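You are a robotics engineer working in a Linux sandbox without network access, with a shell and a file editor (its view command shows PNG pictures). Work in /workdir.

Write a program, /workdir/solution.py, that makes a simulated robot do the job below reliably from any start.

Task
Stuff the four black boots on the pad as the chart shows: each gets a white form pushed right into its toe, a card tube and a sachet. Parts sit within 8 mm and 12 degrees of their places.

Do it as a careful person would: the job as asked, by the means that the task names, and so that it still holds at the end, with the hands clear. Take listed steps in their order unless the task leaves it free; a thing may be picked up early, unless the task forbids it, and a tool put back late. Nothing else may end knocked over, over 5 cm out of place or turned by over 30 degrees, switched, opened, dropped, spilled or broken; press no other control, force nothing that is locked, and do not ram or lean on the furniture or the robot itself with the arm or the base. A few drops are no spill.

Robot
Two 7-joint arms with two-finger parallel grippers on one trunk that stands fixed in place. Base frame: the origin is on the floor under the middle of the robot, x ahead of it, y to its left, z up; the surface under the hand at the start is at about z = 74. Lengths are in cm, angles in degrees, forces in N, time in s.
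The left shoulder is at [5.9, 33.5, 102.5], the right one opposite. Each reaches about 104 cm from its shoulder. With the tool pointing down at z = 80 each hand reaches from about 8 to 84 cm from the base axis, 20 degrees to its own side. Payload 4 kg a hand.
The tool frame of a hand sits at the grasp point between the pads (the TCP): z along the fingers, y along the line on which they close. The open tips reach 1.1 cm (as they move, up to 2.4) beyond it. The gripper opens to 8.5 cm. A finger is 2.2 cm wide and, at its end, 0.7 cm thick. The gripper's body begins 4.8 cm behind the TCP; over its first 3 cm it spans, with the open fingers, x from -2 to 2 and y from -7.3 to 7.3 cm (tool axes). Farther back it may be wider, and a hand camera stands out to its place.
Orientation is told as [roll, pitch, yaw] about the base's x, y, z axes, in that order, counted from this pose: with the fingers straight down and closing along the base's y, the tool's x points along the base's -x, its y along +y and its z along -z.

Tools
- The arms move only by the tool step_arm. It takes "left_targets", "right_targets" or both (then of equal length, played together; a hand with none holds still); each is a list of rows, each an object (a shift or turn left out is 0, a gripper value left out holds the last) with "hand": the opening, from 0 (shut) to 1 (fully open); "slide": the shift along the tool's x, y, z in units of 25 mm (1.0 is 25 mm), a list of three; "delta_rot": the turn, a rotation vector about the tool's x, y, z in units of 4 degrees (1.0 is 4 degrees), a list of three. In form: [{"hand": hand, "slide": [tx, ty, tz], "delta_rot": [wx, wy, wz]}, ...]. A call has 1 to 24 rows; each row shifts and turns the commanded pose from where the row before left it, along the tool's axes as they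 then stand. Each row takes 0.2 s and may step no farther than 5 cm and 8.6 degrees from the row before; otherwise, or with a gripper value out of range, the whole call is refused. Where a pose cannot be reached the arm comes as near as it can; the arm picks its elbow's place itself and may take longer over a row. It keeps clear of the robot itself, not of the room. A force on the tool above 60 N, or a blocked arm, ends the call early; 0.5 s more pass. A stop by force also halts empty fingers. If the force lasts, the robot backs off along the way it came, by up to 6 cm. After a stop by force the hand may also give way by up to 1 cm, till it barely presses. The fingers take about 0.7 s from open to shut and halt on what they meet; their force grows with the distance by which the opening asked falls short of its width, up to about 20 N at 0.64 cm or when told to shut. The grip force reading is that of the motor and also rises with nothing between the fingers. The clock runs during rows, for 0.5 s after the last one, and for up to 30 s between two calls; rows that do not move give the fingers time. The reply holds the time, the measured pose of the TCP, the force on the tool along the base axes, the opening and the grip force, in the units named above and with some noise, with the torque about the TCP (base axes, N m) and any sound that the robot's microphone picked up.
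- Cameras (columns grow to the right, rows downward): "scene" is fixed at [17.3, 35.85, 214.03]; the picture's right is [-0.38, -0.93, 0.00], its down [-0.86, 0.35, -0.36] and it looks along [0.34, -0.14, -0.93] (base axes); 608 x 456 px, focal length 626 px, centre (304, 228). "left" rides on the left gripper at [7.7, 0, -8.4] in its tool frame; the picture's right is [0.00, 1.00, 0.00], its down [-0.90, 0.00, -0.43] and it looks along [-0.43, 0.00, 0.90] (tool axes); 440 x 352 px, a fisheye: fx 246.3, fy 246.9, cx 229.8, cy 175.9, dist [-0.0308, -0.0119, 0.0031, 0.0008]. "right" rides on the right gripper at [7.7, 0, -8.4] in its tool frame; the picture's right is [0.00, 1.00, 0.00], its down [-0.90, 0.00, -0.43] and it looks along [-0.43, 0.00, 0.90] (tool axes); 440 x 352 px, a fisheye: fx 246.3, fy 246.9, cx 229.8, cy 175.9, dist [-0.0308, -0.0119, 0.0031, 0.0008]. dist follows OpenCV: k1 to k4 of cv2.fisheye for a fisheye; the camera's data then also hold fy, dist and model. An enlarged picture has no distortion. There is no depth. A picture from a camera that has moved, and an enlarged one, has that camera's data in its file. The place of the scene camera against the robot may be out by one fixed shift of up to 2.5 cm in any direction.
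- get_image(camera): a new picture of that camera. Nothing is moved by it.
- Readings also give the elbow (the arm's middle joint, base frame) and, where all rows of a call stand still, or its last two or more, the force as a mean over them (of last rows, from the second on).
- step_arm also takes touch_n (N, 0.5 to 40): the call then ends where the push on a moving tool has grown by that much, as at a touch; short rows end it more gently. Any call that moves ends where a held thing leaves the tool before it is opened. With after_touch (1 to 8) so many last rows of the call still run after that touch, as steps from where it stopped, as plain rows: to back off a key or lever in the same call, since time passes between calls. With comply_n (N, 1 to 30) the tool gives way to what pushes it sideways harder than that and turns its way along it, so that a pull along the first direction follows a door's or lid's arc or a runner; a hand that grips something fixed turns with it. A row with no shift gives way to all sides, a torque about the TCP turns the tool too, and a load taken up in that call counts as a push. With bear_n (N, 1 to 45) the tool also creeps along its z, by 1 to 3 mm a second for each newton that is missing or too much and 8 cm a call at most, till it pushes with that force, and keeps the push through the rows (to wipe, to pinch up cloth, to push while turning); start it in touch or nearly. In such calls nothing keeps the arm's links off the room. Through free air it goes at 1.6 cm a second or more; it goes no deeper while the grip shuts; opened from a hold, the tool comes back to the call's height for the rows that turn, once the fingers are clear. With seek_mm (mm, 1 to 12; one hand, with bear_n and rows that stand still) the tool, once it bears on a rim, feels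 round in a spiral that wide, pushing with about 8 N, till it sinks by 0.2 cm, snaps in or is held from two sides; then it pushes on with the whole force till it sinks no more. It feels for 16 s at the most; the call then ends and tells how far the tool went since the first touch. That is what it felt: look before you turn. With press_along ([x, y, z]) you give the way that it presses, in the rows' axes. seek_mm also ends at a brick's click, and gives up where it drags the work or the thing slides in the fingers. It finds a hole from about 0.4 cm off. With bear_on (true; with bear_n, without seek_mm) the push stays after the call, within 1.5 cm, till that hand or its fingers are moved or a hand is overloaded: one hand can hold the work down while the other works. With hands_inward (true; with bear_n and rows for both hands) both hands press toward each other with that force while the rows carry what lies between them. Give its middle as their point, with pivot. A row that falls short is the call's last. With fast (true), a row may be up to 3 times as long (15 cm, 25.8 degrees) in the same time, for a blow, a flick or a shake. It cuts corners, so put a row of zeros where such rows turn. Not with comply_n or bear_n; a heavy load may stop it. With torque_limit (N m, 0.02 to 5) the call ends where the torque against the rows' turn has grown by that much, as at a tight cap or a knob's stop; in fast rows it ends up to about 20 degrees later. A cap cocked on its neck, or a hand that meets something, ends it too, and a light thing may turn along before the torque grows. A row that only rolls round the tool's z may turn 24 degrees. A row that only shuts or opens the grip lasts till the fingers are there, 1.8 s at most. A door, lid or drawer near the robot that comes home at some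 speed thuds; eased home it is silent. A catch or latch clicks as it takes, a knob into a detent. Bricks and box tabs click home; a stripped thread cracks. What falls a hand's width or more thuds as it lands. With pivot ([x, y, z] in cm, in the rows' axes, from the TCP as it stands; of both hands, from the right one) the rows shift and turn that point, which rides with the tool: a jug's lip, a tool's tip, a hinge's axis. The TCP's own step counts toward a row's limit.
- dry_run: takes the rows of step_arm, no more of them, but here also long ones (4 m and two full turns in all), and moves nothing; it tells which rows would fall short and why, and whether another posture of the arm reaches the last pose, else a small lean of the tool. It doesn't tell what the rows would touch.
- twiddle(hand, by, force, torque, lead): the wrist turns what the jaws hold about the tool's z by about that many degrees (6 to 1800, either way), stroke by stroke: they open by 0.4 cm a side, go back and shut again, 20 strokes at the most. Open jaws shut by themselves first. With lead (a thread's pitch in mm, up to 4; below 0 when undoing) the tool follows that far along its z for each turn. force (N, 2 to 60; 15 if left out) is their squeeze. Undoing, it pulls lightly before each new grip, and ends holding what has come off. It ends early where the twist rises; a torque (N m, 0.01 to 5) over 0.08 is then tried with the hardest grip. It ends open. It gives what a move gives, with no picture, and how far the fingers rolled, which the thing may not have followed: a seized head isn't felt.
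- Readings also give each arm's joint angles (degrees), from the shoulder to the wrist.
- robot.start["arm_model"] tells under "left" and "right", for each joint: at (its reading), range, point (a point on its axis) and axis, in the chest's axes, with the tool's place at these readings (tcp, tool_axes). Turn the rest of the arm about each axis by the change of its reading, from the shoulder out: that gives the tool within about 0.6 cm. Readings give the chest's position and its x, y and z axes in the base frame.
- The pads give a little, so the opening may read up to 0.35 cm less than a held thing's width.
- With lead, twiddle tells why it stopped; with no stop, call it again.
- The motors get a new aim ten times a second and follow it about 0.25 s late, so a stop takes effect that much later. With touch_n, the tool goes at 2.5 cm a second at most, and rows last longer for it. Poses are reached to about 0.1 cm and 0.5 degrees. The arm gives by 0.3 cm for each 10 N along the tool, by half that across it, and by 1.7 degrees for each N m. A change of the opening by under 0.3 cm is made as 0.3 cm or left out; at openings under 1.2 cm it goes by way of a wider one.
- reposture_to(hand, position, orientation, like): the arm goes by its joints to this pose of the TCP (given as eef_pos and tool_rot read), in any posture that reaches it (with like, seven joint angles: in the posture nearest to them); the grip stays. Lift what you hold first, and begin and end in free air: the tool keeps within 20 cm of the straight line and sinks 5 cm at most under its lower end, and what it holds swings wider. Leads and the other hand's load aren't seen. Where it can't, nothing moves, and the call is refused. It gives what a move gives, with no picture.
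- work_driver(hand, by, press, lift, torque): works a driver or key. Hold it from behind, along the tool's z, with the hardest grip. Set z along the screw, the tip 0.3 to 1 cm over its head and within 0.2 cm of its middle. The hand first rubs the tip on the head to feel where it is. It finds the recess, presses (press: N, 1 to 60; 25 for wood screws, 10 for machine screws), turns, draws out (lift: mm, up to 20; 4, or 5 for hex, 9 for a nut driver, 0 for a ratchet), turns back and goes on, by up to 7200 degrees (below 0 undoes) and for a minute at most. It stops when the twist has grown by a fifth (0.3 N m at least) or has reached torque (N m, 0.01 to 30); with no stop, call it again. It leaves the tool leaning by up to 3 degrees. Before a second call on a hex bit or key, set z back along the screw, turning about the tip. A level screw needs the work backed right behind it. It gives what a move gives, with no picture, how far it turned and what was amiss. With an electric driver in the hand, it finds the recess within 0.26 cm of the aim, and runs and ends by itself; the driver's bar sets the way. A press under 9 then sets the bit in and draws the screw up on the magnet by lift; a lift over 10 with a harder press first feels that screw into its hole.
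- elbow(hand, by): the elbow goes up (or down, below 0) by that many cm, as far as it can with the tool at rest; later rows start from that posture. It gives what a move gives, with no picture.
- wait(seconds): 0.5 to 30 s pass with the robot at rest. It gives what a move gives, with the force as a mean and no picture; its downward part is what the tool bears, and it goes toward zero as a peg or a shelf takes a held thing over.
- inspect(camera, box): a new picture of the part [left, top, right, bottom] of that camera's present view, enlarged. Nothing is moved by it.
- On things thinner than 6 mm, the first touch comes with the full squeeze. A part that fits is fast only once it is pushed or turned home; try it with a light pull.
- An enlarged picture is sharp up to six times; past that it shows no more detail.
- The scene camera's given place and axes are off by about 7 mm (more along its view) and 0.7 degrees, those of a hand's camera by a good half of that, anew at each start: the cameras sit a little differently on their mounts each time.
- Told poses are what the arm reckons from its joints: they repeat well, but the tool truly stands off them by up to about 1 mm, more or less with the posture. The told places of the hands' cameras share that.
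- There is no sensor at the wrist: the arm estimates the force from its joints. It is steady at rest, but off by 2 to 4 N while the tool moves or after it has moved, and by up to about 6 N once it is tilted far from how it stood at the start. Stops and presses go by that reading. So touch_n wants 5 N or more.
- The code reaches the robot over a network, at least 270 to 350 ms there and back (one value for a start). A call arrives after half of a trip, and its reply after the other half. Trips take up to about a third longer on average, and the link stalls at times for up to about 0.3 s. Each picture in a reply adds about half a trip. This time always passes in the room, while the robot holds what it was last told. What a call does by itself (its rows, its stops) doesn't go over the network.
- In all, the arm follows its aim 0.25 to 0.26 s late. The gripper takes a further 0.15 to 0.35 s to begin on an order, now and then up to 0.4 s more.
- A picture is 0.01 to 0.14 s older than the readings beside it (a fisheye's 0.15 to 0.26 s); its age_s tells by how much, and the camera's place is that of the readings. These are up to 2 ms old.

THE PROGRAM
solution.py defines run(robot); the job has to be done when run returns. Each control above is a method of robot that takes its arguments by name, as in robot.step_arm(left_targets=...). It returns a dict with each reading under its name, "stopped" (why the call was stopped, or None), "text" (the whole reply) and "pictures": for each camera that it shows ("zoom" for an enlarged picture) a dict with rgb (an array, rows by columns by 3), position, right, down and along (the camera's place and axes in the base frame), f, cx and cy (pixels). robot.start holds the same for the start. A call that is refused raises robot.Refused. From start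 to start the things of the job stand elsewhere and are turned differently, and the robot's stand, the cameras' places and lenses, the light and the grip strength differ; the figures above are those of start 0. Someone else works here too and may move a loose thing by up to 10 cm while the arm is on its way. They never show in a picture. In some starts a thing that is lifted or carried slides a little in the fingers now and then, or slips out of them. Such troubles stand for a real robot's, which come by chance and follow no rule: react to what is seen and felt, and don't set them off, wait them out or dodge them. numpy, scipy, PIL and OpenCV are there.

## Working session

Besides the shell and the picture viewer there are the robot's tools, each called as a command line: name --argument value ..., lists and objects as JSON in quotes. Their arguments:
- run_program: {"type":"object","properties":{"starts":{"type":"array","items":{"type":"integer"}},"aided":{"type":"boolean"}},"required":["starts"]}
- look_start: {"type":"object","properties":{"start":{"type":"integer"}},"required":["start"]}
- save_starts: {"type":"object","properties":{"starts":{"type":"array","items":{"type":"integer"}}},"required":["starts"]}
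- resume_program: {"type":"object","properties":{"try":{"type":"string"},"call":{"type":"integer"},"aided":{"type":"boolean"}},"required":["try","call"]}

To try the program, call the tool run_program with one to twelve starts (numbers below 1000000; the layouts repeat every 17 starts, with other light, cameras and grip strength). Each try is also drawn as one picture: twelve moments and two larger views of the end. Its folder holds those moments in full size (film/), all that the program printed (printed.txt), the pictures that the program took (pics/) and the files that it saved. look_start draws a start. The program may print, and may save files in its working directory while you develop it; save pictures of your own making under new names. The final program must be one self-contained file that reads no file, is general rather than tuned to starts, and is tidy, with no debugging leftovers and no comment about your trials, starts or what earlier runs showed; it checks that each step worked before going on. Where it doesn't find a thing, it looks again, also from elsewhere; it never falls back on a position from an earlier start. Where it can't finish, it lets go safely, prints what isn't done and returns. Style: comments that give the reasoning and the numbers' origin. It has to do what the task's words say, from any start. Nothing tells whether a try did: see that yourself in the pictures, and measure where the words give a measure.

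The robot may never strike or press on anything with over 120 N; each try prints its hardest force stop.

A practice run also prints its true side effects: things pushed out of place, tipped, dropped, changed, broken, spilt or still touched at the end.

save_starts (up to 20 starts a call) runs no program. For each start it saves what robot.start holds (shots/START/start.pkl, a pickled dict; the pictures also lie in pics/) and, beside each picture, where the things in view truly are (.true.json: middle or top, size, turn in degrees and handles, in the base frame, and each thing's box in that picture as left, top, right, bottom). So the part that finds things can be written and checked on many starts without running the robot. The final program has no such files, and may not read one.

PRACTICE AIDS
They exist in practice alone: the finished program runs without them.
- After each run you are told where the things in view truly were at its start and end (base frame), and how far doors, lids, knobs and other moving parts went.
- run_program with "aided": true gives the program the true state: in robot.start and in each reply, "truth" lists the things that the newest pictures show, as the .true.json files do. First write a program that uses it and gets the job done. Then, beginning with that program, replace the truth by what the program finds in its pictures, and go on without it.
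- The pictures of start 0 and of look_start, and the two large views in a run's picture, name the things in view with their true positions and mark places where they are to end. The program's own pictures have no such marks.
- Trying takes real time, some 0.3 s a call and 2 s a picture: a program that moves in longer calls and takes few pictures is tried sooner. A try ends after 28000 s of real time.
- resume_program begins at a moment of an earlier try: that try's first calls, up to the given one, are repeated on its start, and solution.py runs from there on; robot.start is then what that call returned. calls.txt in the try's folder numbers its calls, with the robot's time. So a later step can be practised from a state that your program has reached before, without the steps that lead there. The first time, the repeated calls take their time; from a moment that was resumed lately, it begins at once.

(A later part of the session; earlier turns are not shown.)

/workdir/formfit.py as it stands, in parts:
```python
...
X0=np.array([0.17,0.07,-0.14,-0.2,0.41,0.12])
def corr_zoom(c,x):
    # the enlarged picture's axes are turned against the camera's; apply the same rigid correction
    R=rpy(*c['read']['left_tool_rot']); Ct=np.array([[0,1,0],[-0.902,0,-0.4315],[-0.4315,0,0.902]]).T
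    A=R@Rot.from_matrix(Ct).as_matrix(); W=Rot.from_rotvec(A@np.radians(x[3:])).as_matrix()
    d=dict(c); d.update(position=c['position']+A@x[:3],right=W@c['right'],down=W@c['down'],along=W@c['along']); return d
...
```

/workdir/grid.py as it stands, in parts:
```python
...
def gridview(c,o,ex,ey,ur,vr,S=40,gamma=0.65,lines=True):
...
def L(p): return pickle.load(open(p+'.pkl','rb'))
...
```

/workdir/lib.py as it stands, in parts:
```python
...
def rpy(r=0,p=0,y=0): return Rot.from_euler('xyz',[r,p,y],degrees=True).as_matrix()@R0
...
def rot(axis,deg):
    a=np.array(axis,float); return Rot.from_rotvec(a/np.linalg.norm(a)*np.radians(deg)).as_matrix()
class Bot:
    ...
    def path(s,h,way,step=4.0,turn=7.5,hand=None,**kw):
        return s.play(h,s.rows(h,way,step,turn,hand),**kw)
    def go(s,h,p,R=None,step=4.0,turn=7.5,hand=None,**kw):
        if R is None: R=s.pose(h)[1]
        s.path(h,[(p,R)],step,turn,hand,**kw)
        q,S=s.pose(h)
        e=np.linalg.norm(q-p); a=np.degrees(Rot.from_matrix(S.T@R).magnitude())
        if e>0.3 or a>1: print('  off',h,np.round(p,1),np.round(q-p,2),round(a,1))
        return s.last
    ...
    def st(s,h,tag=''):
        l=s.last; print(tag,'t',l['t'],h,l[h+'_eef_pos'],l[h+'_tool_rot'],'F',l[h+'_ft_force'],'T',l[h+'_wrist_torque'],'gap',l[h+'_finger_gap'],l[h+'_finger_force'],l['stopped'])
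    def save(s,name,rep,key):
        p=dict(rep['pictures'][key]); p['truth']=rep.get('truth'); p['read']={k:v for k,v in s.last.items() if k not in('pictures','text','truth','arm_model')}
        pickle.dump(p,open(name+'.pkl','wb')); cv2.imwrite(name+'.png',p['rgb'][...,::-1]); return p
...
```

View /workdir/v/a.png

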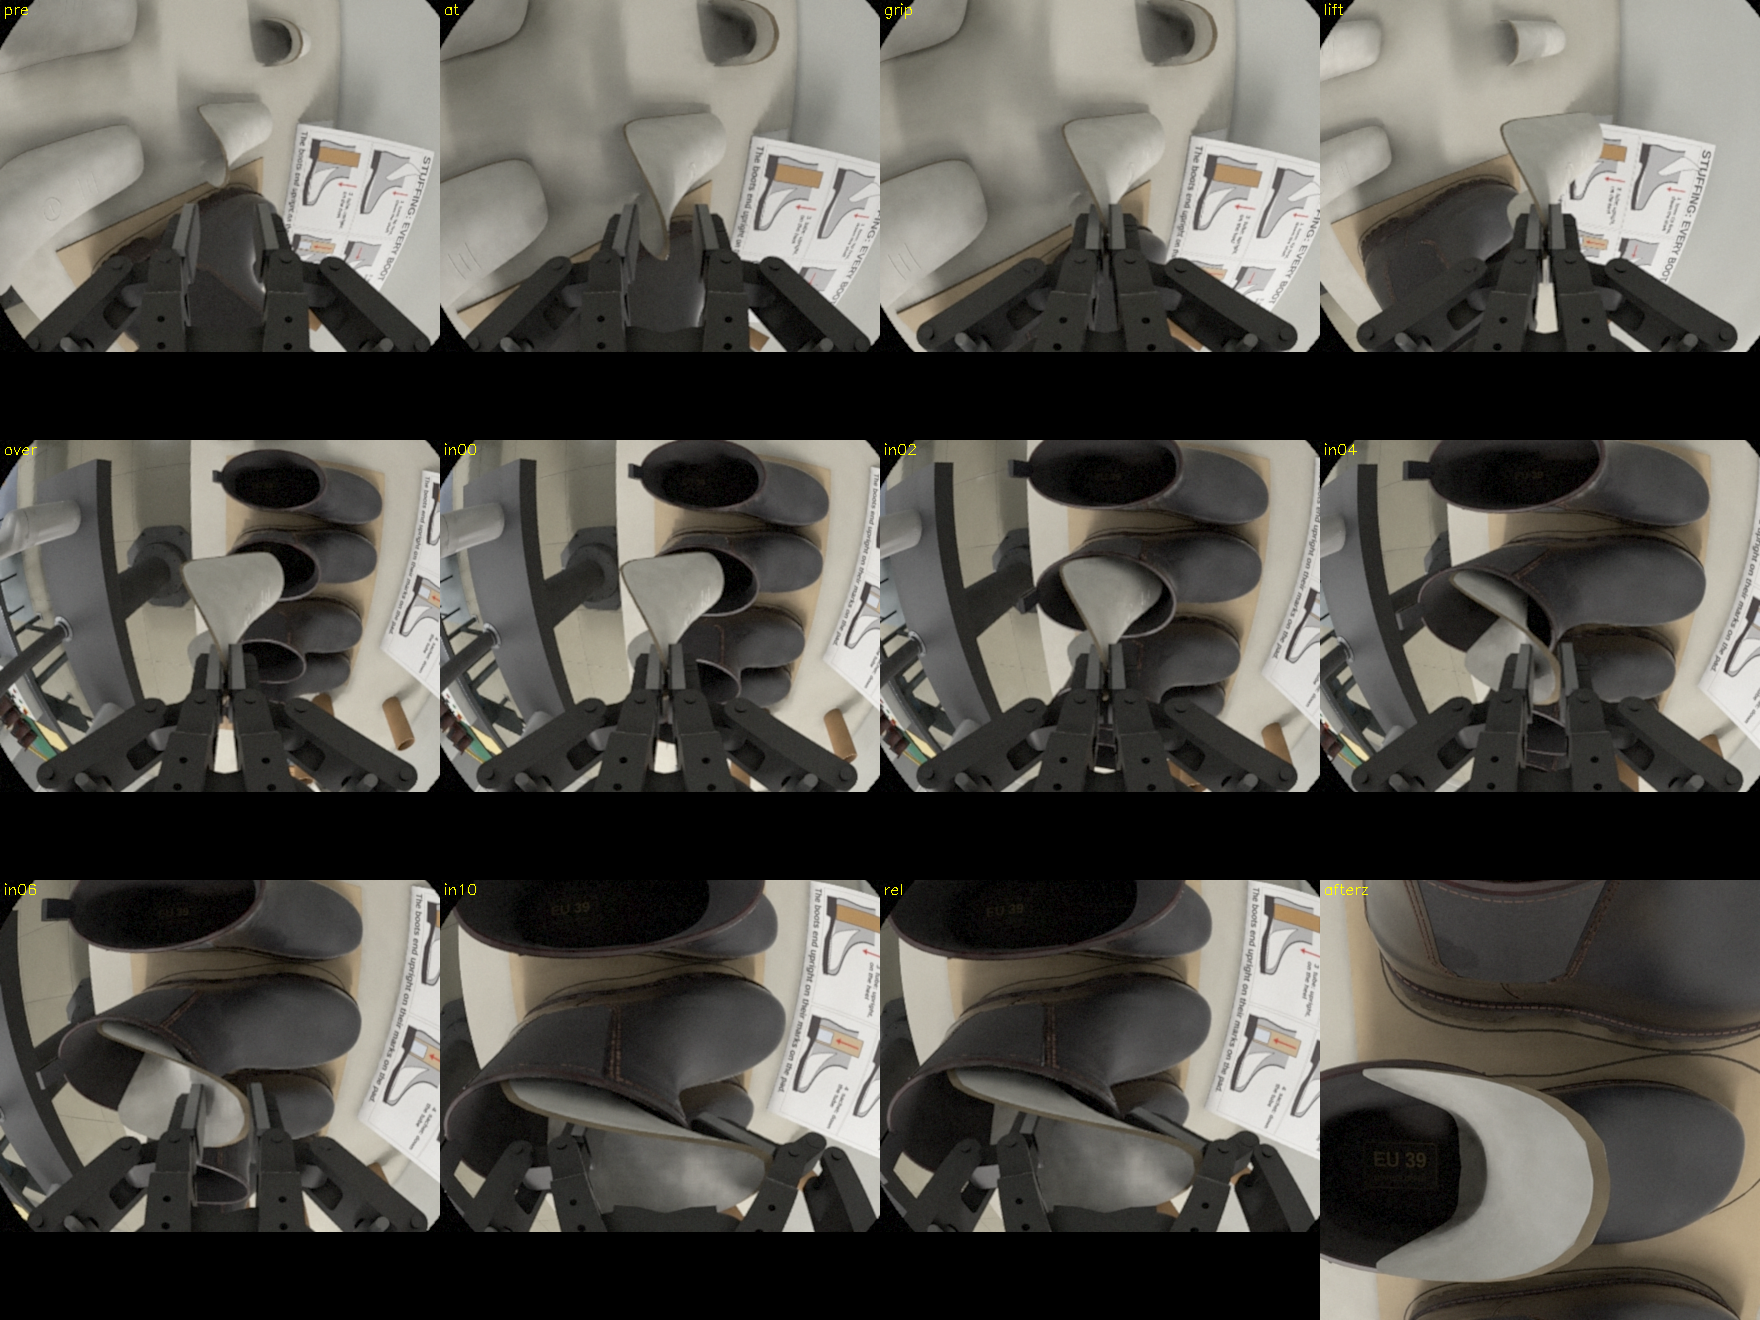

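```bash
cd /workdir; cat > t.py <<'E'
from formfit import *
c=corr_zoom(L('runs/005_start0/b_backz'),X0); print(c['position'])
a=gridview(c,[55.2,23.5,0],[0,-1,0],[0,0,1],(-6,6),(74,96),S=50,gamma=0.55)
c=corr_zoom(L('runs/005_start0/b_top0z'),X0); print(c['position'])
b=gridview(c,[62.1,23.5,91.35],[0,-1,0],[1,0,0],(-4.5,4.5),(-14.5,1.22),S=70,gamma=0.55)
c=corr_zoom(L('runs/005_start0/b_top1z'),X0); print(c['position'])
d=gridview(c,[62.1,34.7,91.35],[0,-1,0],[1,0,0],(-4.5,4.5),(-14.5,1.22),S=70,gamma=0.55)
cv2.imwrite('v/a.png',np.hstack([a,b[:1100],d[:1100]]))
E
python3 t.py
```

```text
[ 24.22225761  23.63962494 101.16410064]
[ 54.81355123  23.6497266  112.50678097]
[ 54.90273028  34.84027289 112.486204  ]
```

View /workdir/v/a.png

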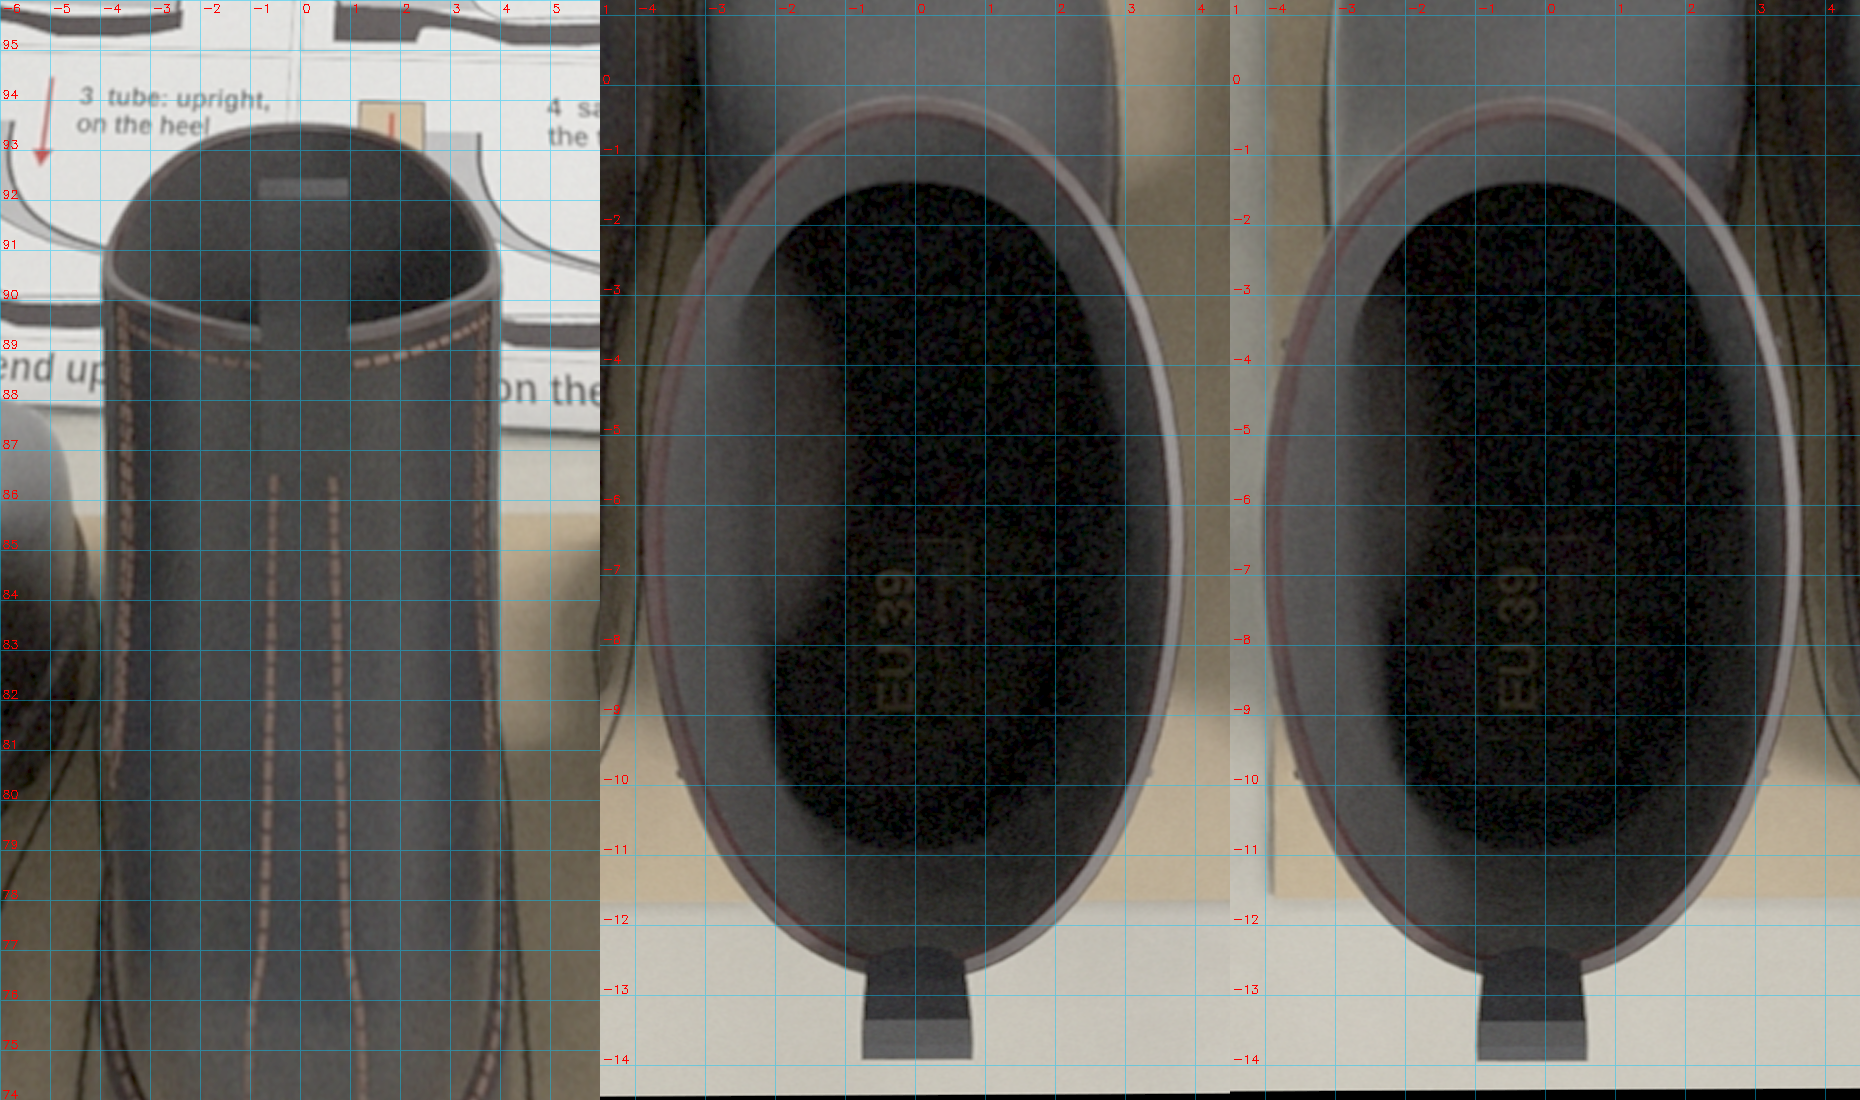

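```bash
cd /workdir; cat runs/006_start0/calls.txt | head -14; cat > dev.py <<'E'
from lib import *
Z=[0,0,1];Y=[0,1,0]
def things(rep,name): return [t for t in rep['truth'] if name in t['name']]
def show(rep,tag,y=23.5):
    print(tag,[(t['name'][:7],t['centre'],t['yaw'],t['tilt']) for t in rep['truth'] if ('form' in t['name'] or 'boot' in t['name'] or 'tube' in t['name'] or 'sachet' in t['name']) and abs(t['centre'][1]-y)<4])
def sag(o,yaw,X,Zz,phi,y=0):
    R=rot(Z,yaw)@rot(Y,-phi)@rpy(0,0,270); tip=np.array([o[0],o[1],0])+rot(Z,yaw)@[X,y,Zz]
    return tip-2.4*R[:,2],R
def corner(Xc,Zc,th):
    d=np.array([-6.52+3.3,7.9-0.4]); c,s=np.cos(np.radians(th)),np.sin(np.radians(th))
    return Xc+d[0]*c+d[1]*s, Zc-d[0]*s+d[1]*c, 45.5-th
E
cat > solution.py <<'E'
import sys; sys.path.insert(0,'/workdir')
from dev import *
def run(robot):
    b=Bot(robot); h='left'; o=[62.1,23.5,84.2]; yaw=0
    for Xc,th in [(-6.5,68),(-7.0,66),(-6.0,70)]:
        print('==',Xc,th)
        b.go(h,*sag(o,yaw,*corner(Xc-1.5,103,60)),step=2)
        b.go(h,*sag(o,yaw,*corner(Xc-0.5,97,th-2)),step=1.5)
        for Zc in (93,91.5,90.5,89.5,88.5):
            b.go(h,*sag(o,yaw,*corner(Xc,Zc,th)),step=0.4,touch_n=6); b.st(h,str(Zc)); s=b.last['stopped']
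            r=robot.get_image(camera=h); b.save(f'in{Xc}_{Zc}',r,h); show(r,'  ')
            if s: break
        b.go(h,*sag(o,yaw,*corner(Xc,94,th)),step=1)
        b.go(h,*sag(o,yaw,*corner(Xc-0.5,97,th-2)),step=1.5)
E
```

```text
1 5.5 s step_arm
2 9.2 s step_arm
3 12.2 s step_arm
4 12.6 s get_image
5 14.8 s step_arm
6 15.5 s get_image
7 17.3 s step_arm
8 17.7 s get_image
9 21.1 s step_arm
10 21.5 s get_image
11 24.0 s step_arm
12 27.5 s step_arm
13 27.9 s get_image
14 30.6 s step_arm
```

resume_program --try "runs/006_start0" --call 13 --aided true

```text
start 0: the program ran to its end; ended at 86 s after 43 calls; force stops 0; side effects: stuff form is still touched; picture: runs/007_start0/film.png
truly, at the start (base frame, cm): marked boot pad middle [62.2, 16.5, 74.2], turned -90.0 degrees; left black boot middle [62.1, 34.7, 84.2], turned 0.0 degrees; right black boot middle [62.1, 23.5, 84.2], turned 0.0 degrees; left black boot middle [62.1, 9.5, 84.2], turned 0.0 degrees; right black boot middle [62.1, -1.7, 84.2], turned 0.0 degrees; white shoe form middle [50.1, 48.1, 78.9], turned 3.0 degrees; card tube middle [60.7, -14.5, 82.0], turned 77.0 degrees; silica gel sachet middle [44.3, -16.7, 77.1], turned -89.0 degrees; white shoe form middle [50.6, 61.2, 78.9], turned -5.0 degrees; card tube middle [70.3, -31.4, 82.0], turned -39.0 degrees; silica gel sachet middle [44.4, -23.9, 77.1], turned -89.0 degrees; white shoe form middle [69.2, 47.6, 78.9], turned -1.0 degrees; card tube middle [71.9, -14.5, 82.0], turned 111.0 degrees; silica gel sachet middle [49.3, -16.6, 77.1], turned -89.0 degrees; white shoe form middle [79.7, 59.1, 78.9], turned 7.0 degrees; card tube middle [94.4, -15.7, 82.0], turned 95.0 degrees
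truly, at the end (base frame, cm): marked boot pad middle [62.3, 16.5, 74.2], turned -90.0 degrees; left black boot middle [62.2, 34.7, 84.2], turned 0.0 degrees; right black boot middle [62.5, 23.6, 84.2], turned 0.0 degrees; left black boot middle [62.2, 9.5, 84.2], turned 0.0 degrees; right black boot middle [62.2, -1.7, 84.2], turned 0.0 degrees; white shoe form middle [50.1, 48.1, 78.9], turned 3.0 degrees; card tube middle [60.7, -14.5, 82.0], turned 77.0 degrees; silica gel sachet middle [44.3, -16.7, 77.1], turned -89.0 degrees; white shoe form middle [50.6, 61.2, 78.9], turned -5.0 degrees; card tube middle [70.3, -31.4, 82.0], turned -39.0 degrees; silica gel sachet middle [44.4, -23.9, 77.1], turned -89.0 degrees; white shoe form middle [61.2, 23.5, 90.2], turned -2.0 degrees; card tube middle [71.9, -14.5, 82.0], turned 111.0 degrees; silica gel sachet middle [49.3, -16.6, 77.1], turned -89.0 degrees; white shoe form middle [79.7, 59.1, 78.9], turned 7.0 degrees; card tube middle [94.4, -15.7, 82.0], turned 95.0 degrees
], -1.0, 62)]
91.5 t 58.5 left [61.47, 23.44, 99.72] [-20.3, -0.1, -89.8] F [-1.7, -2.1, 0.8] T [0.35, -0.32, -0.27] gap 0.27 14.8 None
   [('right b', [62.2, 23.5, 84.2], 0.0, 0), ('white s', [60.6, 23.4, 90.4], 0.0, 63)]
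90.5 t 60.9 left [61.55, 23.52, 98.87] [-20.8, 0.1, -90.3] F [-0.8, -1.7, 0.7] T [0.19, -0.3, -0.18] gap 0.27 14.6 None
   [('right b', [62.2, 23.5, 84.2], 0.0, 0), ('white s', [60.6, 23.5, 89.6], 0.0, 64)]
89.5 t 63.0 left [61.53, 23.54, 97.65] [-20.4, -0.1, -89.8] F [-1.6, -1.9, 0.9] T [0.28, -0.48, -0.23] gap 0.27 15.7 None
   [('right b', [62.2, 23.5, 84.2], 0.0, 0), ('white s', [60.6, 23.5, 88.4], 0.0, 63)]
88.5 t 65.1 left [61.49, 23.44, 96.8] [-20.4, -0.1, -89.8] F [-2.4, -0.9, 1.0] T [0.26, -0.53, -0.25] gap 0.27 14.7 None
   [('right b', [62.2, 23.5, 84.2], 0.0, 0), ('white s', [60.5, 23.4, 87.5], 0.0, 63)]
  off left [ 61.5  23.5 102.2] [-0.3   0.06 -2.21] 0.3
  off left [ 60.7  23.5 105.5] [ 0.29 -0.01 -4.07] 1.2
== -6.0 70
  off left [ 60.1  23.5 111.9] [ 0.68  0.05 -8.69] 3.5
  off left [ 62.3  23.5 105. ] [-1.52  0.06 -1.86] 4.5
  off left [ 63.   23.5 100.8] [-1.32  0.26  0.54] 5.9
93 t 74.8 left [61.72, 23.76, 101.31] [-18.7, -0.8, -89.5] F [-4.3, -2.0, 1.8] T [0.2, -0.16, -0.02] gap 0.36 15.7 None
   [('right b', [62.2, 23.5, 84.2], 0.0, 0), ('white s', [60.8, 23.5, 92.0], -2.0, 64)]
  off left [63.  23.5 99.3] [-1.08  0.27  2.03] 5.9
91.5 t 76.7 left [61.96, 23.77, 101.3] [-18.7, -0.9, -89.5] F [-5.2, -1.3, 2.1] T [-0.02, -0.34, 0.06] gap 0.41 15.7 None
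   [('right b', [62.3, 23.5, 84.2], 0.0, 0), ('white s', [60.9, 23.6, 92.0], -2.0, 65)]
  off left [63.  23.5 98.3] [-1.03  0.34  2.5 ] 5.8
90.5 t 78.6 left [62.01, 23.84, 100.77] [-18.8, -0.9, -89.4] F [-3.2, -1.4, 0.6] T [0.17, -0.18, -0.14] gap 0.36 15.3 None
   [('right b', [62.4, 23.6, 84.2], 0.0, 0), ('white s', [61.1, 23.6, 91.5], -2.0, 64)]
  off left [63.  23.5 97.3] [-0.92  0.26  2.73] 5.3
89.5 t 80.7 left [62.12, 23.76, 100.0] [-19.3, -0.8, -89.4] F [-2.5, -0.7, 2.1] T [-0.01, -0.42, -0.3] gap 0.32 15.2 None
   [('right b', [62.5, 23.6, 84.2], 0.0, 0), ('white s', [61.2, 23.6, 90.7], -2.0, 63)]
  off left [63.  23.5 96.3] [-0.82  0.23  2.89] 5.1
88.5 t 82.7 left [62.22, 23.73, 99.16] [-19.5, -0.8, -89.4] F [-2.6, -0.5, 1.1] T [0.04, -0.73, -0.12] gap 0.27 15.2 None
   [('right b', [62.5, 23.6, 84.2], 0.0, 0), ('white s', [61.4, 23.5, 89.8], -1.0, 63)]
  off left [ 63.   23.5 101.8] [-0.86  0.13 -2.5 ] 4.5
  off left [ 62.3  23.5 105. ] [-0.19  0.2  -5.48] 2.7
```

```bash
cd /workdir/runs/007_start0; head -c 2800 printed.txt
```

```text
== -6.5 68
  off left [ 59.6  23.5 111.9] [-2.64 -0.02  0.21] 2.5
  off left [ 61.5  23.5 105.2] [-4.02 -0.01  6.02] 7.8
  off left [ 62.3  23.5 101. ] [-3.36 -0.01  6.95] 7.7
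93 t 34.6 left [58.91, 23.49, 107.96] [-14.8, -0.2, -90.0] F [-1.8, -2.2, 1.5] T [0.24, -0.43, -0.18] gap 0.32 15.6 None
   [('right b', [62.1, 23.5, 84.2], 0.0, 0), ('white s', [58.9, 23.5, 98.6], 0.0, 58)]
  off left [62.3 23.5 99.5] [-2.35  0.07  6.01] 5.9
91.5 t 37.8 left [59.92, 23.57, 105.52] [-16.6, -0.4, -90.0] F [-3.2, -1.7, 1.2] T [0.22, -0.79, -0.33] gap 0.27 15.0 None
   [('right b', [62.1, 23.5, 84.2], 0.0, 0), ('white s', [59.6, 23.5, 96.2], -1.0, 60)]
  off left [62.3 23.5 98.5] [-1.41  0.12  4.07] 3.9
90.5 t 41.1 left [60.86, 23.62, 102.58] [-18.6, -0.2, -89.9] F [-1.7, -2.2, 1.6] T [0.25, -0.52, -0.27] gap 0.27 15.0 None
   [('right b', [62.1, 23.5, 84.2], 0.0, 0), ('white s', [60.2, 23.5, 93.3], -1.0, 62)]
  off left [62.3 23.5 97.5] [-0.34  0.    1.54] 2.3
89.5 t 44.7 left [61.93, 23.5, 99.05] [-20.3, -0.1, -89.5] F [-2.7, -1.7, 1.6] T [0.4, -0.78, -0.21] gap 0.27 15.1 None
   [('right b', [62.1, 23.5, 84.2], 0.0, 0), ('white s', [61.0, 23.4, 89.8], 0.0, 63)]
88.5 t 47.8 left [62.14, 23.54, 96.5] [-22.1, -0.6, -89.7] F [-1.7, -3.6, 1.1] T [0.36, -0.51, -0.35] gap 0.32 15.2 None
   [('right b', [62.1, 23.5, 84.2], 0.0, 0), ('white s', [60.9, 23.4, 87.3], -2.0, 65)]
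  off left [ 62.3  23.5 102. ] [-0.15  0.06 -5.42] 0.8
  off left [ 61.5  23.5 105.2] [ 0.49  0.06 -7.74] 1.3
== -7.0 66
  off left [ 59.1  23.5 111.9] [ 1.91  0.09 -9.72] 4.3
  off left [ 60.7  23.5 105.5] [ 0.13  0.09 -2.7 ] 0.5
  off left [ 61.5  23.5 101.2] [-0.46  0.04  0.92] 1.9
93 t 54.9 left [61.02, 23.54, 102.16] [-18.6, -0.3, -89.8] F [-2.4, 0.1, 1.3] T [0.22, -0.5, -0.2] gap 0.27 15.6 None
   [('right b', [62.1, 23.5, 84.2], 0.0, 0), ('white s', [60.3, 23.5, 92.8], -1.0, 62)]
91.5 t 58.5 left [61.47, 23.44, 99.72] [-20.3, -0.1, -89.8] F [-1.7, -2.1, 0.8] T [0.35, -0.32, -0.27] gap 0.27 14.8 None
   [('right b', [62.2, 23.5, 84.2], 0.0, 0), ('white s', [60.6, 23.4, 90.4], 0.0, 63)]
90.5 t 60.9 left [61.55, 23.52, 98.87] [-20.8, 0.1, -90.3] F [-0.8, -1.7, 0.7] T [0.19, -0.3, -0.18] gap 0.27 14.6 None
   [('right b', [62.2, 23.5, 84.2], 0.0, 0), ('white s', [60.6, 23.5, 89.6], 0.0, 64)]
89.5 t 63.0 left [61.53, 23.54, 97.65] [-20.4, -0.1, -89.8] F [-1.6, -1.9, 0.9] T [0.28, -0.48, -0.23] gap 0.27 15.7 None
   [('right b', [62.2, 23.5, 84.2], 0.0, 0), ('white s', [60.6, 23.5, 88.4], 0.0, 63)]
88.5 t 65.1 left [61.49, 23.44, 96.8] [-20.4, -0.1, -89.8] F [-2.4, -0.9, 1.0] T [0.26, -0.53, -0.25] gap 0.27 14.7 None
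   [('right b', [62.2, 23.5, 84.2], 0.0, 0), ('white s', [60.5, 23.4, 87.5], 0.0, 63)]
  off left [ 61.5  23.5 102.2] [-0.3   0.06 -2.21] 0.3
  off left [ 60.7  23.5 105.5] [ 0.29 -0.0
```

```bash
cd /workdir; cat > lay.py <<'E'
import json,numpy as np
def layout(i):
    seen={}
    for c in ['scene','left','right']:
        for t in json.load(open(f'/workdir/shots/{i}/pics/000_{c}.true.json'))['things']: seen[(t['name'],tuple(t['centre']))]=t
    T=list(seen.values()); g=lambda n:[t for t in T if n in t['name']]
    return dict(pad=g('pad')[0],boots=sorted(g('black boot'),key=lambda t:-t['centre'][1]),forms=g('form'),tubes=g('tube'),sachets=g('sachet'))
E
cat > reach.py <<'E'
from lib import *
from lay import layout
Z=[0,0,1];Y=[0,1,0]
def margin(W,t,sh=np.array([6,33,102.5])):
    v=W-sh; d=np.linalg.norm(v); a,b=42.1,31.45
    if d>a+b: return d,999
    be=np.degrees(np.arccos(np.clip((d*d+b*b-a*a)/(2*d*b),-1,1))); ang=np.degrees(np.arccos(v@t/d))
    return d,abs(ang-be)
def tdir(roll,lam):
    a=np.array([.707,0,-.707]); b=np.array([.707,0,.707]); y=np.array([0,1,0.])
    r,l=np.radians([roll,lam]); return np.cos(l)*a-np.sin(l)*(np.cos(r)*y-np.sin(r)*b)
for roll,lam in [(0,0),(15,25),(20,30),(10,30),(10,40),(20,40),(-15,-25),(-20,-30)]:
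    t=tdir(roll,lam); print('roll,lam',roll,lam,t.round(2))
    pk=[];ins=[]
    for i in range(17):
        Lo=layout(i)
        for f in Lo['forms']:
            R=rot(Z,f['yaw']); tip=np.r_[f['centre'][:2],74]+R@[-6.7,0.6*np.sign(lam),7.8]
            pk.append(margin(tip-33.4*R@t,R@t)[0])
        for bt in Lo['boots']:
            m=[]
            for Xc,Zc,th in [(-8,101,55),(-7.3,96,61),(-6.9,93,65),(-6.8,91,65)]:
                R=rot(Z,bt['yaw'])@rot(Y,th); tip=np.r_[bt['centre'][:2],0]+rot(Z,bt['yaw'])@[Xc,0,Zc]+R@[-3.4,0.6*np.sign(lam),7.4]
                m.append(margin(tip-33.4*R@t,R@t))
            ins.append(np.max(m,0))
    pk=np.array(pk); ins=np.array(ins).reshape(17,4,2)
    print('  pick d: ',np.sort(pk)[:12].round(0),pk.max().round(0))
    print('  insert worst d per boot',ins[...,0].max(0).round(1),'j6',ins[...,1].max(0).round(0),'n bad',((ins[...,0]>72.5)|(ins[...,1]>114)).sum(0))
E
python3 reach.py
```

```text
roll,lam 0 0 [ 0.71  0.   -0.71]
  pick d:  [10. 13. 14. 14. 18. 19. 20. 20. 21. 21. 21. 22.] 54.0
  insert worst d per boot [74.2 74.1 76.3 79.9] j6 [999. 999. 999. 999.] n bad [3 3 5 8]
roll,lam 15 25 [ 0.72 -0.41 -0.56]
  pick d:  [23. 25. 25. 28. 29. 31. 32. 32. 33. 34. 34. 35.] 68.0
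  insert worst d per boot [72.8 69.7 69.3 70.9] j6 [120. 106.  97.  97.] n bad [2 0 0 0]
roll,lam 20 30 [ 0.73 -0.47 -0.49]
  pick d:  [26. 27. 27. 30. 30. 32. 34. 34. 35. 36. 36. 37.] 70.0
  insert worst d per boot [71.3 67.8 66.8 68.1] j6 [111.  98.  88.  85.] n bad [0 0 0 0]
roll,lam 10 30 [ 0.67 -0.49 -0.55]
  pick d:  [26. 28. 28. 31. 32. 34. 35. 36. 36. 37. 37. 38.] 71.0
  insert worst d per boot [73.5 70.  68.8 70. ] j6 [128. 107.  96.  93.] n bad [2 0 0 0]
roll,lam 10 40 [ 0.62 -0.63 -0.46]
  pick d:  [32. 33. 34. 36. 37. 39. 40. 41. 41. 42. 42. 43.] 76.0
  insert worst d per boot [72.9 68.7 66.1 66.5] j6 [122. 102.  87.  80.] n bad [1 0 0 0]
roll,lam 20 40 [ 0.7  -0.6  -0.39]
  pick d:  [31. 32. 33. 35. 35. 38. 39. 39. 40. 41. 41. 42.] 75.0
  insert worst d per boot [70.1 65.8 63.3 64. ] j6 [105.  91.  78.  71.] n bad [0 0 0 0]
roll,lam -15 -25 [ 0.72  0.41 -0.56]
  pick d:  [ 5.  5.  6.  6.  6.  8.  9. 10. 11. 11. 12. 13.] 46.0
  insert worst d per boot [69.6 71.8 76.7 82.8] j6 [103. 114. 999. 999.] n bad [ 0  0  7 15]
roll,lam -20 -30 [ 0.73  0.47 -0.49]
  pick d:  [ 5.  6.  6.  6.  8.  8. 10. 10. 10. 10. 11. 12.] 46.0
  insert worst d per boot [67.5 70.  75.7 82.1] j6 [ 94. 105. 999. 999.] n bad [ 0  0  5 14]
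```

```bash
cd /workdir; ls; cat lib.py; cat dev.py; cat solution.py
```

```text
__pycache__
ba.py
cl.npz
dev.py
formS.npy
formfit.py
formfit2.py
formfit3.py
formp.npy
geo.py
grid.py
lay.py
lib.py
mont.py
pics
plan1.py
reach.py
rect.py
rect2.py
runs
sdf.npy
shots
solution.py
start0
t.py
v
import numpy as np, cv2, pickle, json
from scipy.spatial.transform import Rotation as Rot
R0=np.diag([-1.,1.,-1.])
def rpy(r=0,p=0,y=0): return Rot.from_euler('xyz',[r,p,y],degrees=True).as_matrix()@R0
def to_rpy(R): return Rot.from_matrix(R@R0).as_euler('xyz',degrees=True)
def rot(axis,deg):
    a=np.array(axis,float); return Rot.from_rotvec(a/np.linalg.norm(a)*np.radians(deg)).as_matrix()
class Bot:
    def __init__(s,robot):
        s.r=robot; s.last=robot.start; s.n=0; s.log=[]
    def pose(s,h):
        return np.array(s.last[h+'_eef_pos'],float), rpy(*s.last[h+'_tool_rot'])
    def rows(s,h,way,step=4.0,turn=7.5,hand=None,start=None):
        p,R=start or s.pose(h); rows=[]
        for q,S in way:
            q=np.array(q,float)
            rv=Rot.from_matrix(R.T@S).as_rotvec()
            n=max(1,int(np.ceil(max(np.linalg.norm(q-p)/step,np.degrees(np.linalg.norm(rv))/turn))))
            d=(q-p)/n; dR=Rot.from_rotvec(rv/n).as_matrix()
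            for i in range(n):
                row={'slide':(R.T@d/2.5).tolist(),'delta_rot':(np.degrees(rv)/n/4).tolist()}
                if hand is not None: row['hand']=hand
                rows.append(row); R=R@dR
            p=q;R=S
        return rows
    def play(s,h,rows,**kw):
        for i in range(0,len(rows),24):
            s.last=s.r.step_arm(**{h+'_targets':rows[i:i+24]},**kw)
            if s.last['stopped']:
                print('STOP',s.last['stopped']); break
        return s.last
    def path(s,h,way,step=4.0,turn=7.5,hand=None,**kw):
        return s.play(h,s.rows(h,way,step,turn,hand),**kw)
    def go(s,h,p,R=None,step=4.0,turn=7.5,hand=None,**kw):
        if R is None: R=s.pose(h)[1]
        s.path(h,[(p,R)],step,turn,hand,**kw)
        q,S=s.pose(h)
        e=np.linalg.norm(q-p); a=np.degrees(Rot.from_matrix(S.T@R).magnitude())
        if e>0.3 or a>1: print('  off',h,np.round(p,1),np.round(q-p,2),round(a,1))
        return s.last
    def grip(s,h,v):
        s.last=s.r.step_arm(**{h+'_targets':[{'hand':v}]}); return s.last
    def st(s,h,tag=''):
        l=s.last; print(tag,'t',l['t'],h,l[h+'_eef_pos'],l[h+'_tool_rot'],'F',l[h+'_ft_force'],'T',l[h+'_wrist_torque'],'gap',l[h+'_finger_gap'],l[h+'_finger_force'],l['stopped'])
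    def save(s,name,rep,key):
        p=dict(rep['pictures'][key]); p['truth']=rep.get('truth'); p['read']={k:v for k,v in s.last.items() if k not in('pictures','text','truth','arm_model')}
        pickle.dump(p,open(name+'.pkl','wb')); cv2.imwrite(name+'.png',p['rgb'][...,::-1]); return p
    def pic(s,cam,name):
        return s.save(name,s.r.get_image(camera=cam),cam)
    def zoom(s,cam,box,name):
        return s.save(name,s.r.inspect(camera=cam,box=[int(v) for v in box]),'zoom')
def project(c,P):
    P=np.asarray(P,float); d=P-np.asarray(c['position'])
    x=d@np.asarray(c['right']); y=d@np.asarray(c['down']); z=d@np.asarray(c['along'])
    if c.get('model')=='fisheye':
        r=np.hypot(x,y)+1e-9; t=np.arctan2(r,z); k=c['dist']; td=t*(1+k[0]*t**2+k[1]*t**4+k[2]*t**6+k[3]*t**8)
        return np.stack([c['cx']+c['f']*td*x/r,c['cy']+c['fy']*td*y/r],-1)
    return np.stack([c['cx']+c['f']*x/z,c['cy']+c.get('fy',c['f'])*y/z],-1)
def ray(c,uv):
    uv=np.asarray(uv,float); x=(uv[...,0]-c['cx'])/c['f']; y=(uv[...,1]-c['cy'])/c.get('fy',c['f'])
    if c.get('model')=='fisheye':
        td=np.hypot(x,y)+1e-9; t=td.copy(); k=c['dist']
        for _ in range(8): t=td/(1+k[0]*t**2+k[1]*t**4+k[2]*t**6+k[3]*t**8)
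        x,y,z=np.sin(t)*x/td,np.sin(t)*y/td,np.cos(t)
    else: z=np.ones_like(x)
    d=x[...,None]*c['right']+y[...,None]*c['down']+z[...,None]*c['along']
    return d/np.linalg.norm(d,axis=-1,keepdims=True)
def look_pose(cam_pos,target,up=(0,0,1),flip=False):
    """tool pose that puts the hand camera at cam_pos looking at target (picture's down = -up unless flip)"""
    a=np.array(target,float)-cam_pos; a/=np.linalg.norm(a)
    d=-np.array(up,float); d-=a*(d@a); d/=np.linalg.norm(d)
    if flip: d=-d
    r=np.cross(d,a)
    Ct=np.array([[0,1,0],[-0.902,0,-0.4315],[-0.4315,0,0.902]]).T
    R=np.stack([r,d,a],1)@Ct.T
    U,_,V=np.linalg.svd(R); R=U@V
    return np.array(cam_pos,float)-R@np.array([7.7,0,-8.4]),R
def box_around(c,P,half):
    u,v=project(c,P); return [u-half*1.25,v-half,u+half*1.25,v+half]
class Kin:
    def __init__(s,start,h):
        m=start['arm_model'][h]; c=np.array(start['chest position']); A=np.array(start['chest axes']).T
        s.at=np.array(m['at']); s.rng=np.array(m['range']); s.pt=np.array(m['point'])@A.T+c; s.ax=np.array(m['axis'])@A.T
        s.ax/=np.linalg.norm(s.ax,axis=1,keepdims=True)
        s.tcp=A@m['tcp']+c; s.R=Rot.from_matrix(A@np.array(m['tool_axes']).T).as_matrix()
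    def fk(s,q):
        Rs=Rot.from_rotvec(s.ax*np.radians(np.array(q)-s.at)[:,None]).as_matrix()
        R=np.eye(3);t=np.zeros(3);P=[];Ax=[]
        for i in range(7):
            P.append(R@s.pt[i]+t);Ax.append(R@s.ax[i])
            t=t+R@(s.pt[i]-Rs[i]@s.pt[i]);R=R@Rs[i]
        return R@s.tcp+t,R@s.R,np.array(P),np.array(Ax)
    def ik(s,q,p,R,it=30):
        q=np.array(q,float)
        for _ in range(it):
            a,B,P,Ax=s.fk(q)
            e=np.r_[p-a,30*Rot.from_matrix(R@B.T).as_rotvec()]
            if np.linalg.norm(e)<0.01: break
            J=np.vstack([np.cross(Ax,a-P).T,30*Ax.T])
            dq=np.degrees(J.T@np.linalg.solve(J@J.T+1*np.eye(6),e))
            dq*=min(1,15/np.abs(dq).max())
            q=np.clip(q+dq,s.rng[:,0],s.rng[:,1])
        return q,np.linalg.norm(e)
from lib import *
Z=[0,0,1];Y=[0,1,0]
def things(rep,name): return [t for t in rep['truth'] if name in t['name']]
def show(rep,tag,y=23.5):
    print(tag,[(t['name'][:7],t['centre'],t['yaw'],t['tilt']) for t in rep['truth'] if ('form' in t['name'] or 'boot' in t['name'] or 'tube' in t['name'] or 'sachet' in t['name']) and abs(t['centre'][1]-y)<4])
def sag(o,yaw,X,Zz,phi,y=0):
    R=rot(Z,yaw)@rot(Y,-phi)@rpy(0,0,270); tip=np.array([o[0],o[1],0])+rot(Z,yaw)@[X,y,Zz]
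    return tip-2.4*R[:,2],R
def corner(Xc,Zc,th):
    d=np.array([-6.52+3.3,7.9-0.4]); c,s=np.cos(np.radians(th)),np.sin(np.radians(th))
    return Xc+d[0]*c+d[1]*s, Zc-d[0]*s+d[1]*c, 45.5-th
import sys; sys.path.insert(0,'/workdir')
from dev import *
def run(robot):
    b=Bot(robot); h='left'; o=[62.1,23.5,84.2]; yaw=0
    for Xc,th in [(-6.5,68),(-7.0,66),(-6.0,70)]:
        print('==',Xc,th)
        b.go(h,*sag(o,yaw,*corner(Xc-1.5,103,60)),step=2)
        b.go(h,*sag(o,yaw,*corner(Xc-0.5,97,th-2)),step=1.5)
        for Zc in (93,91.5,90.5,89.5,88.5):
            b.go(h,*sag(o,yaw,*corner(Xc,Zc,th)),step=0.4,touch_n=6); b.st(h,str(Zc)); s=b.last['stopped']
            r=robot.get_image(camera=h); b.save(f'in{Xc}_{Zc}',r,h); show(r,'  ')
            if s: break
        b.go(h,*sag(o,yaw,*corner(Xc,94,th)),step=1)
        b.go(h,*sag(o,yaw,*corner(Xc-0.5,97,th-2)),step=1.5)
```

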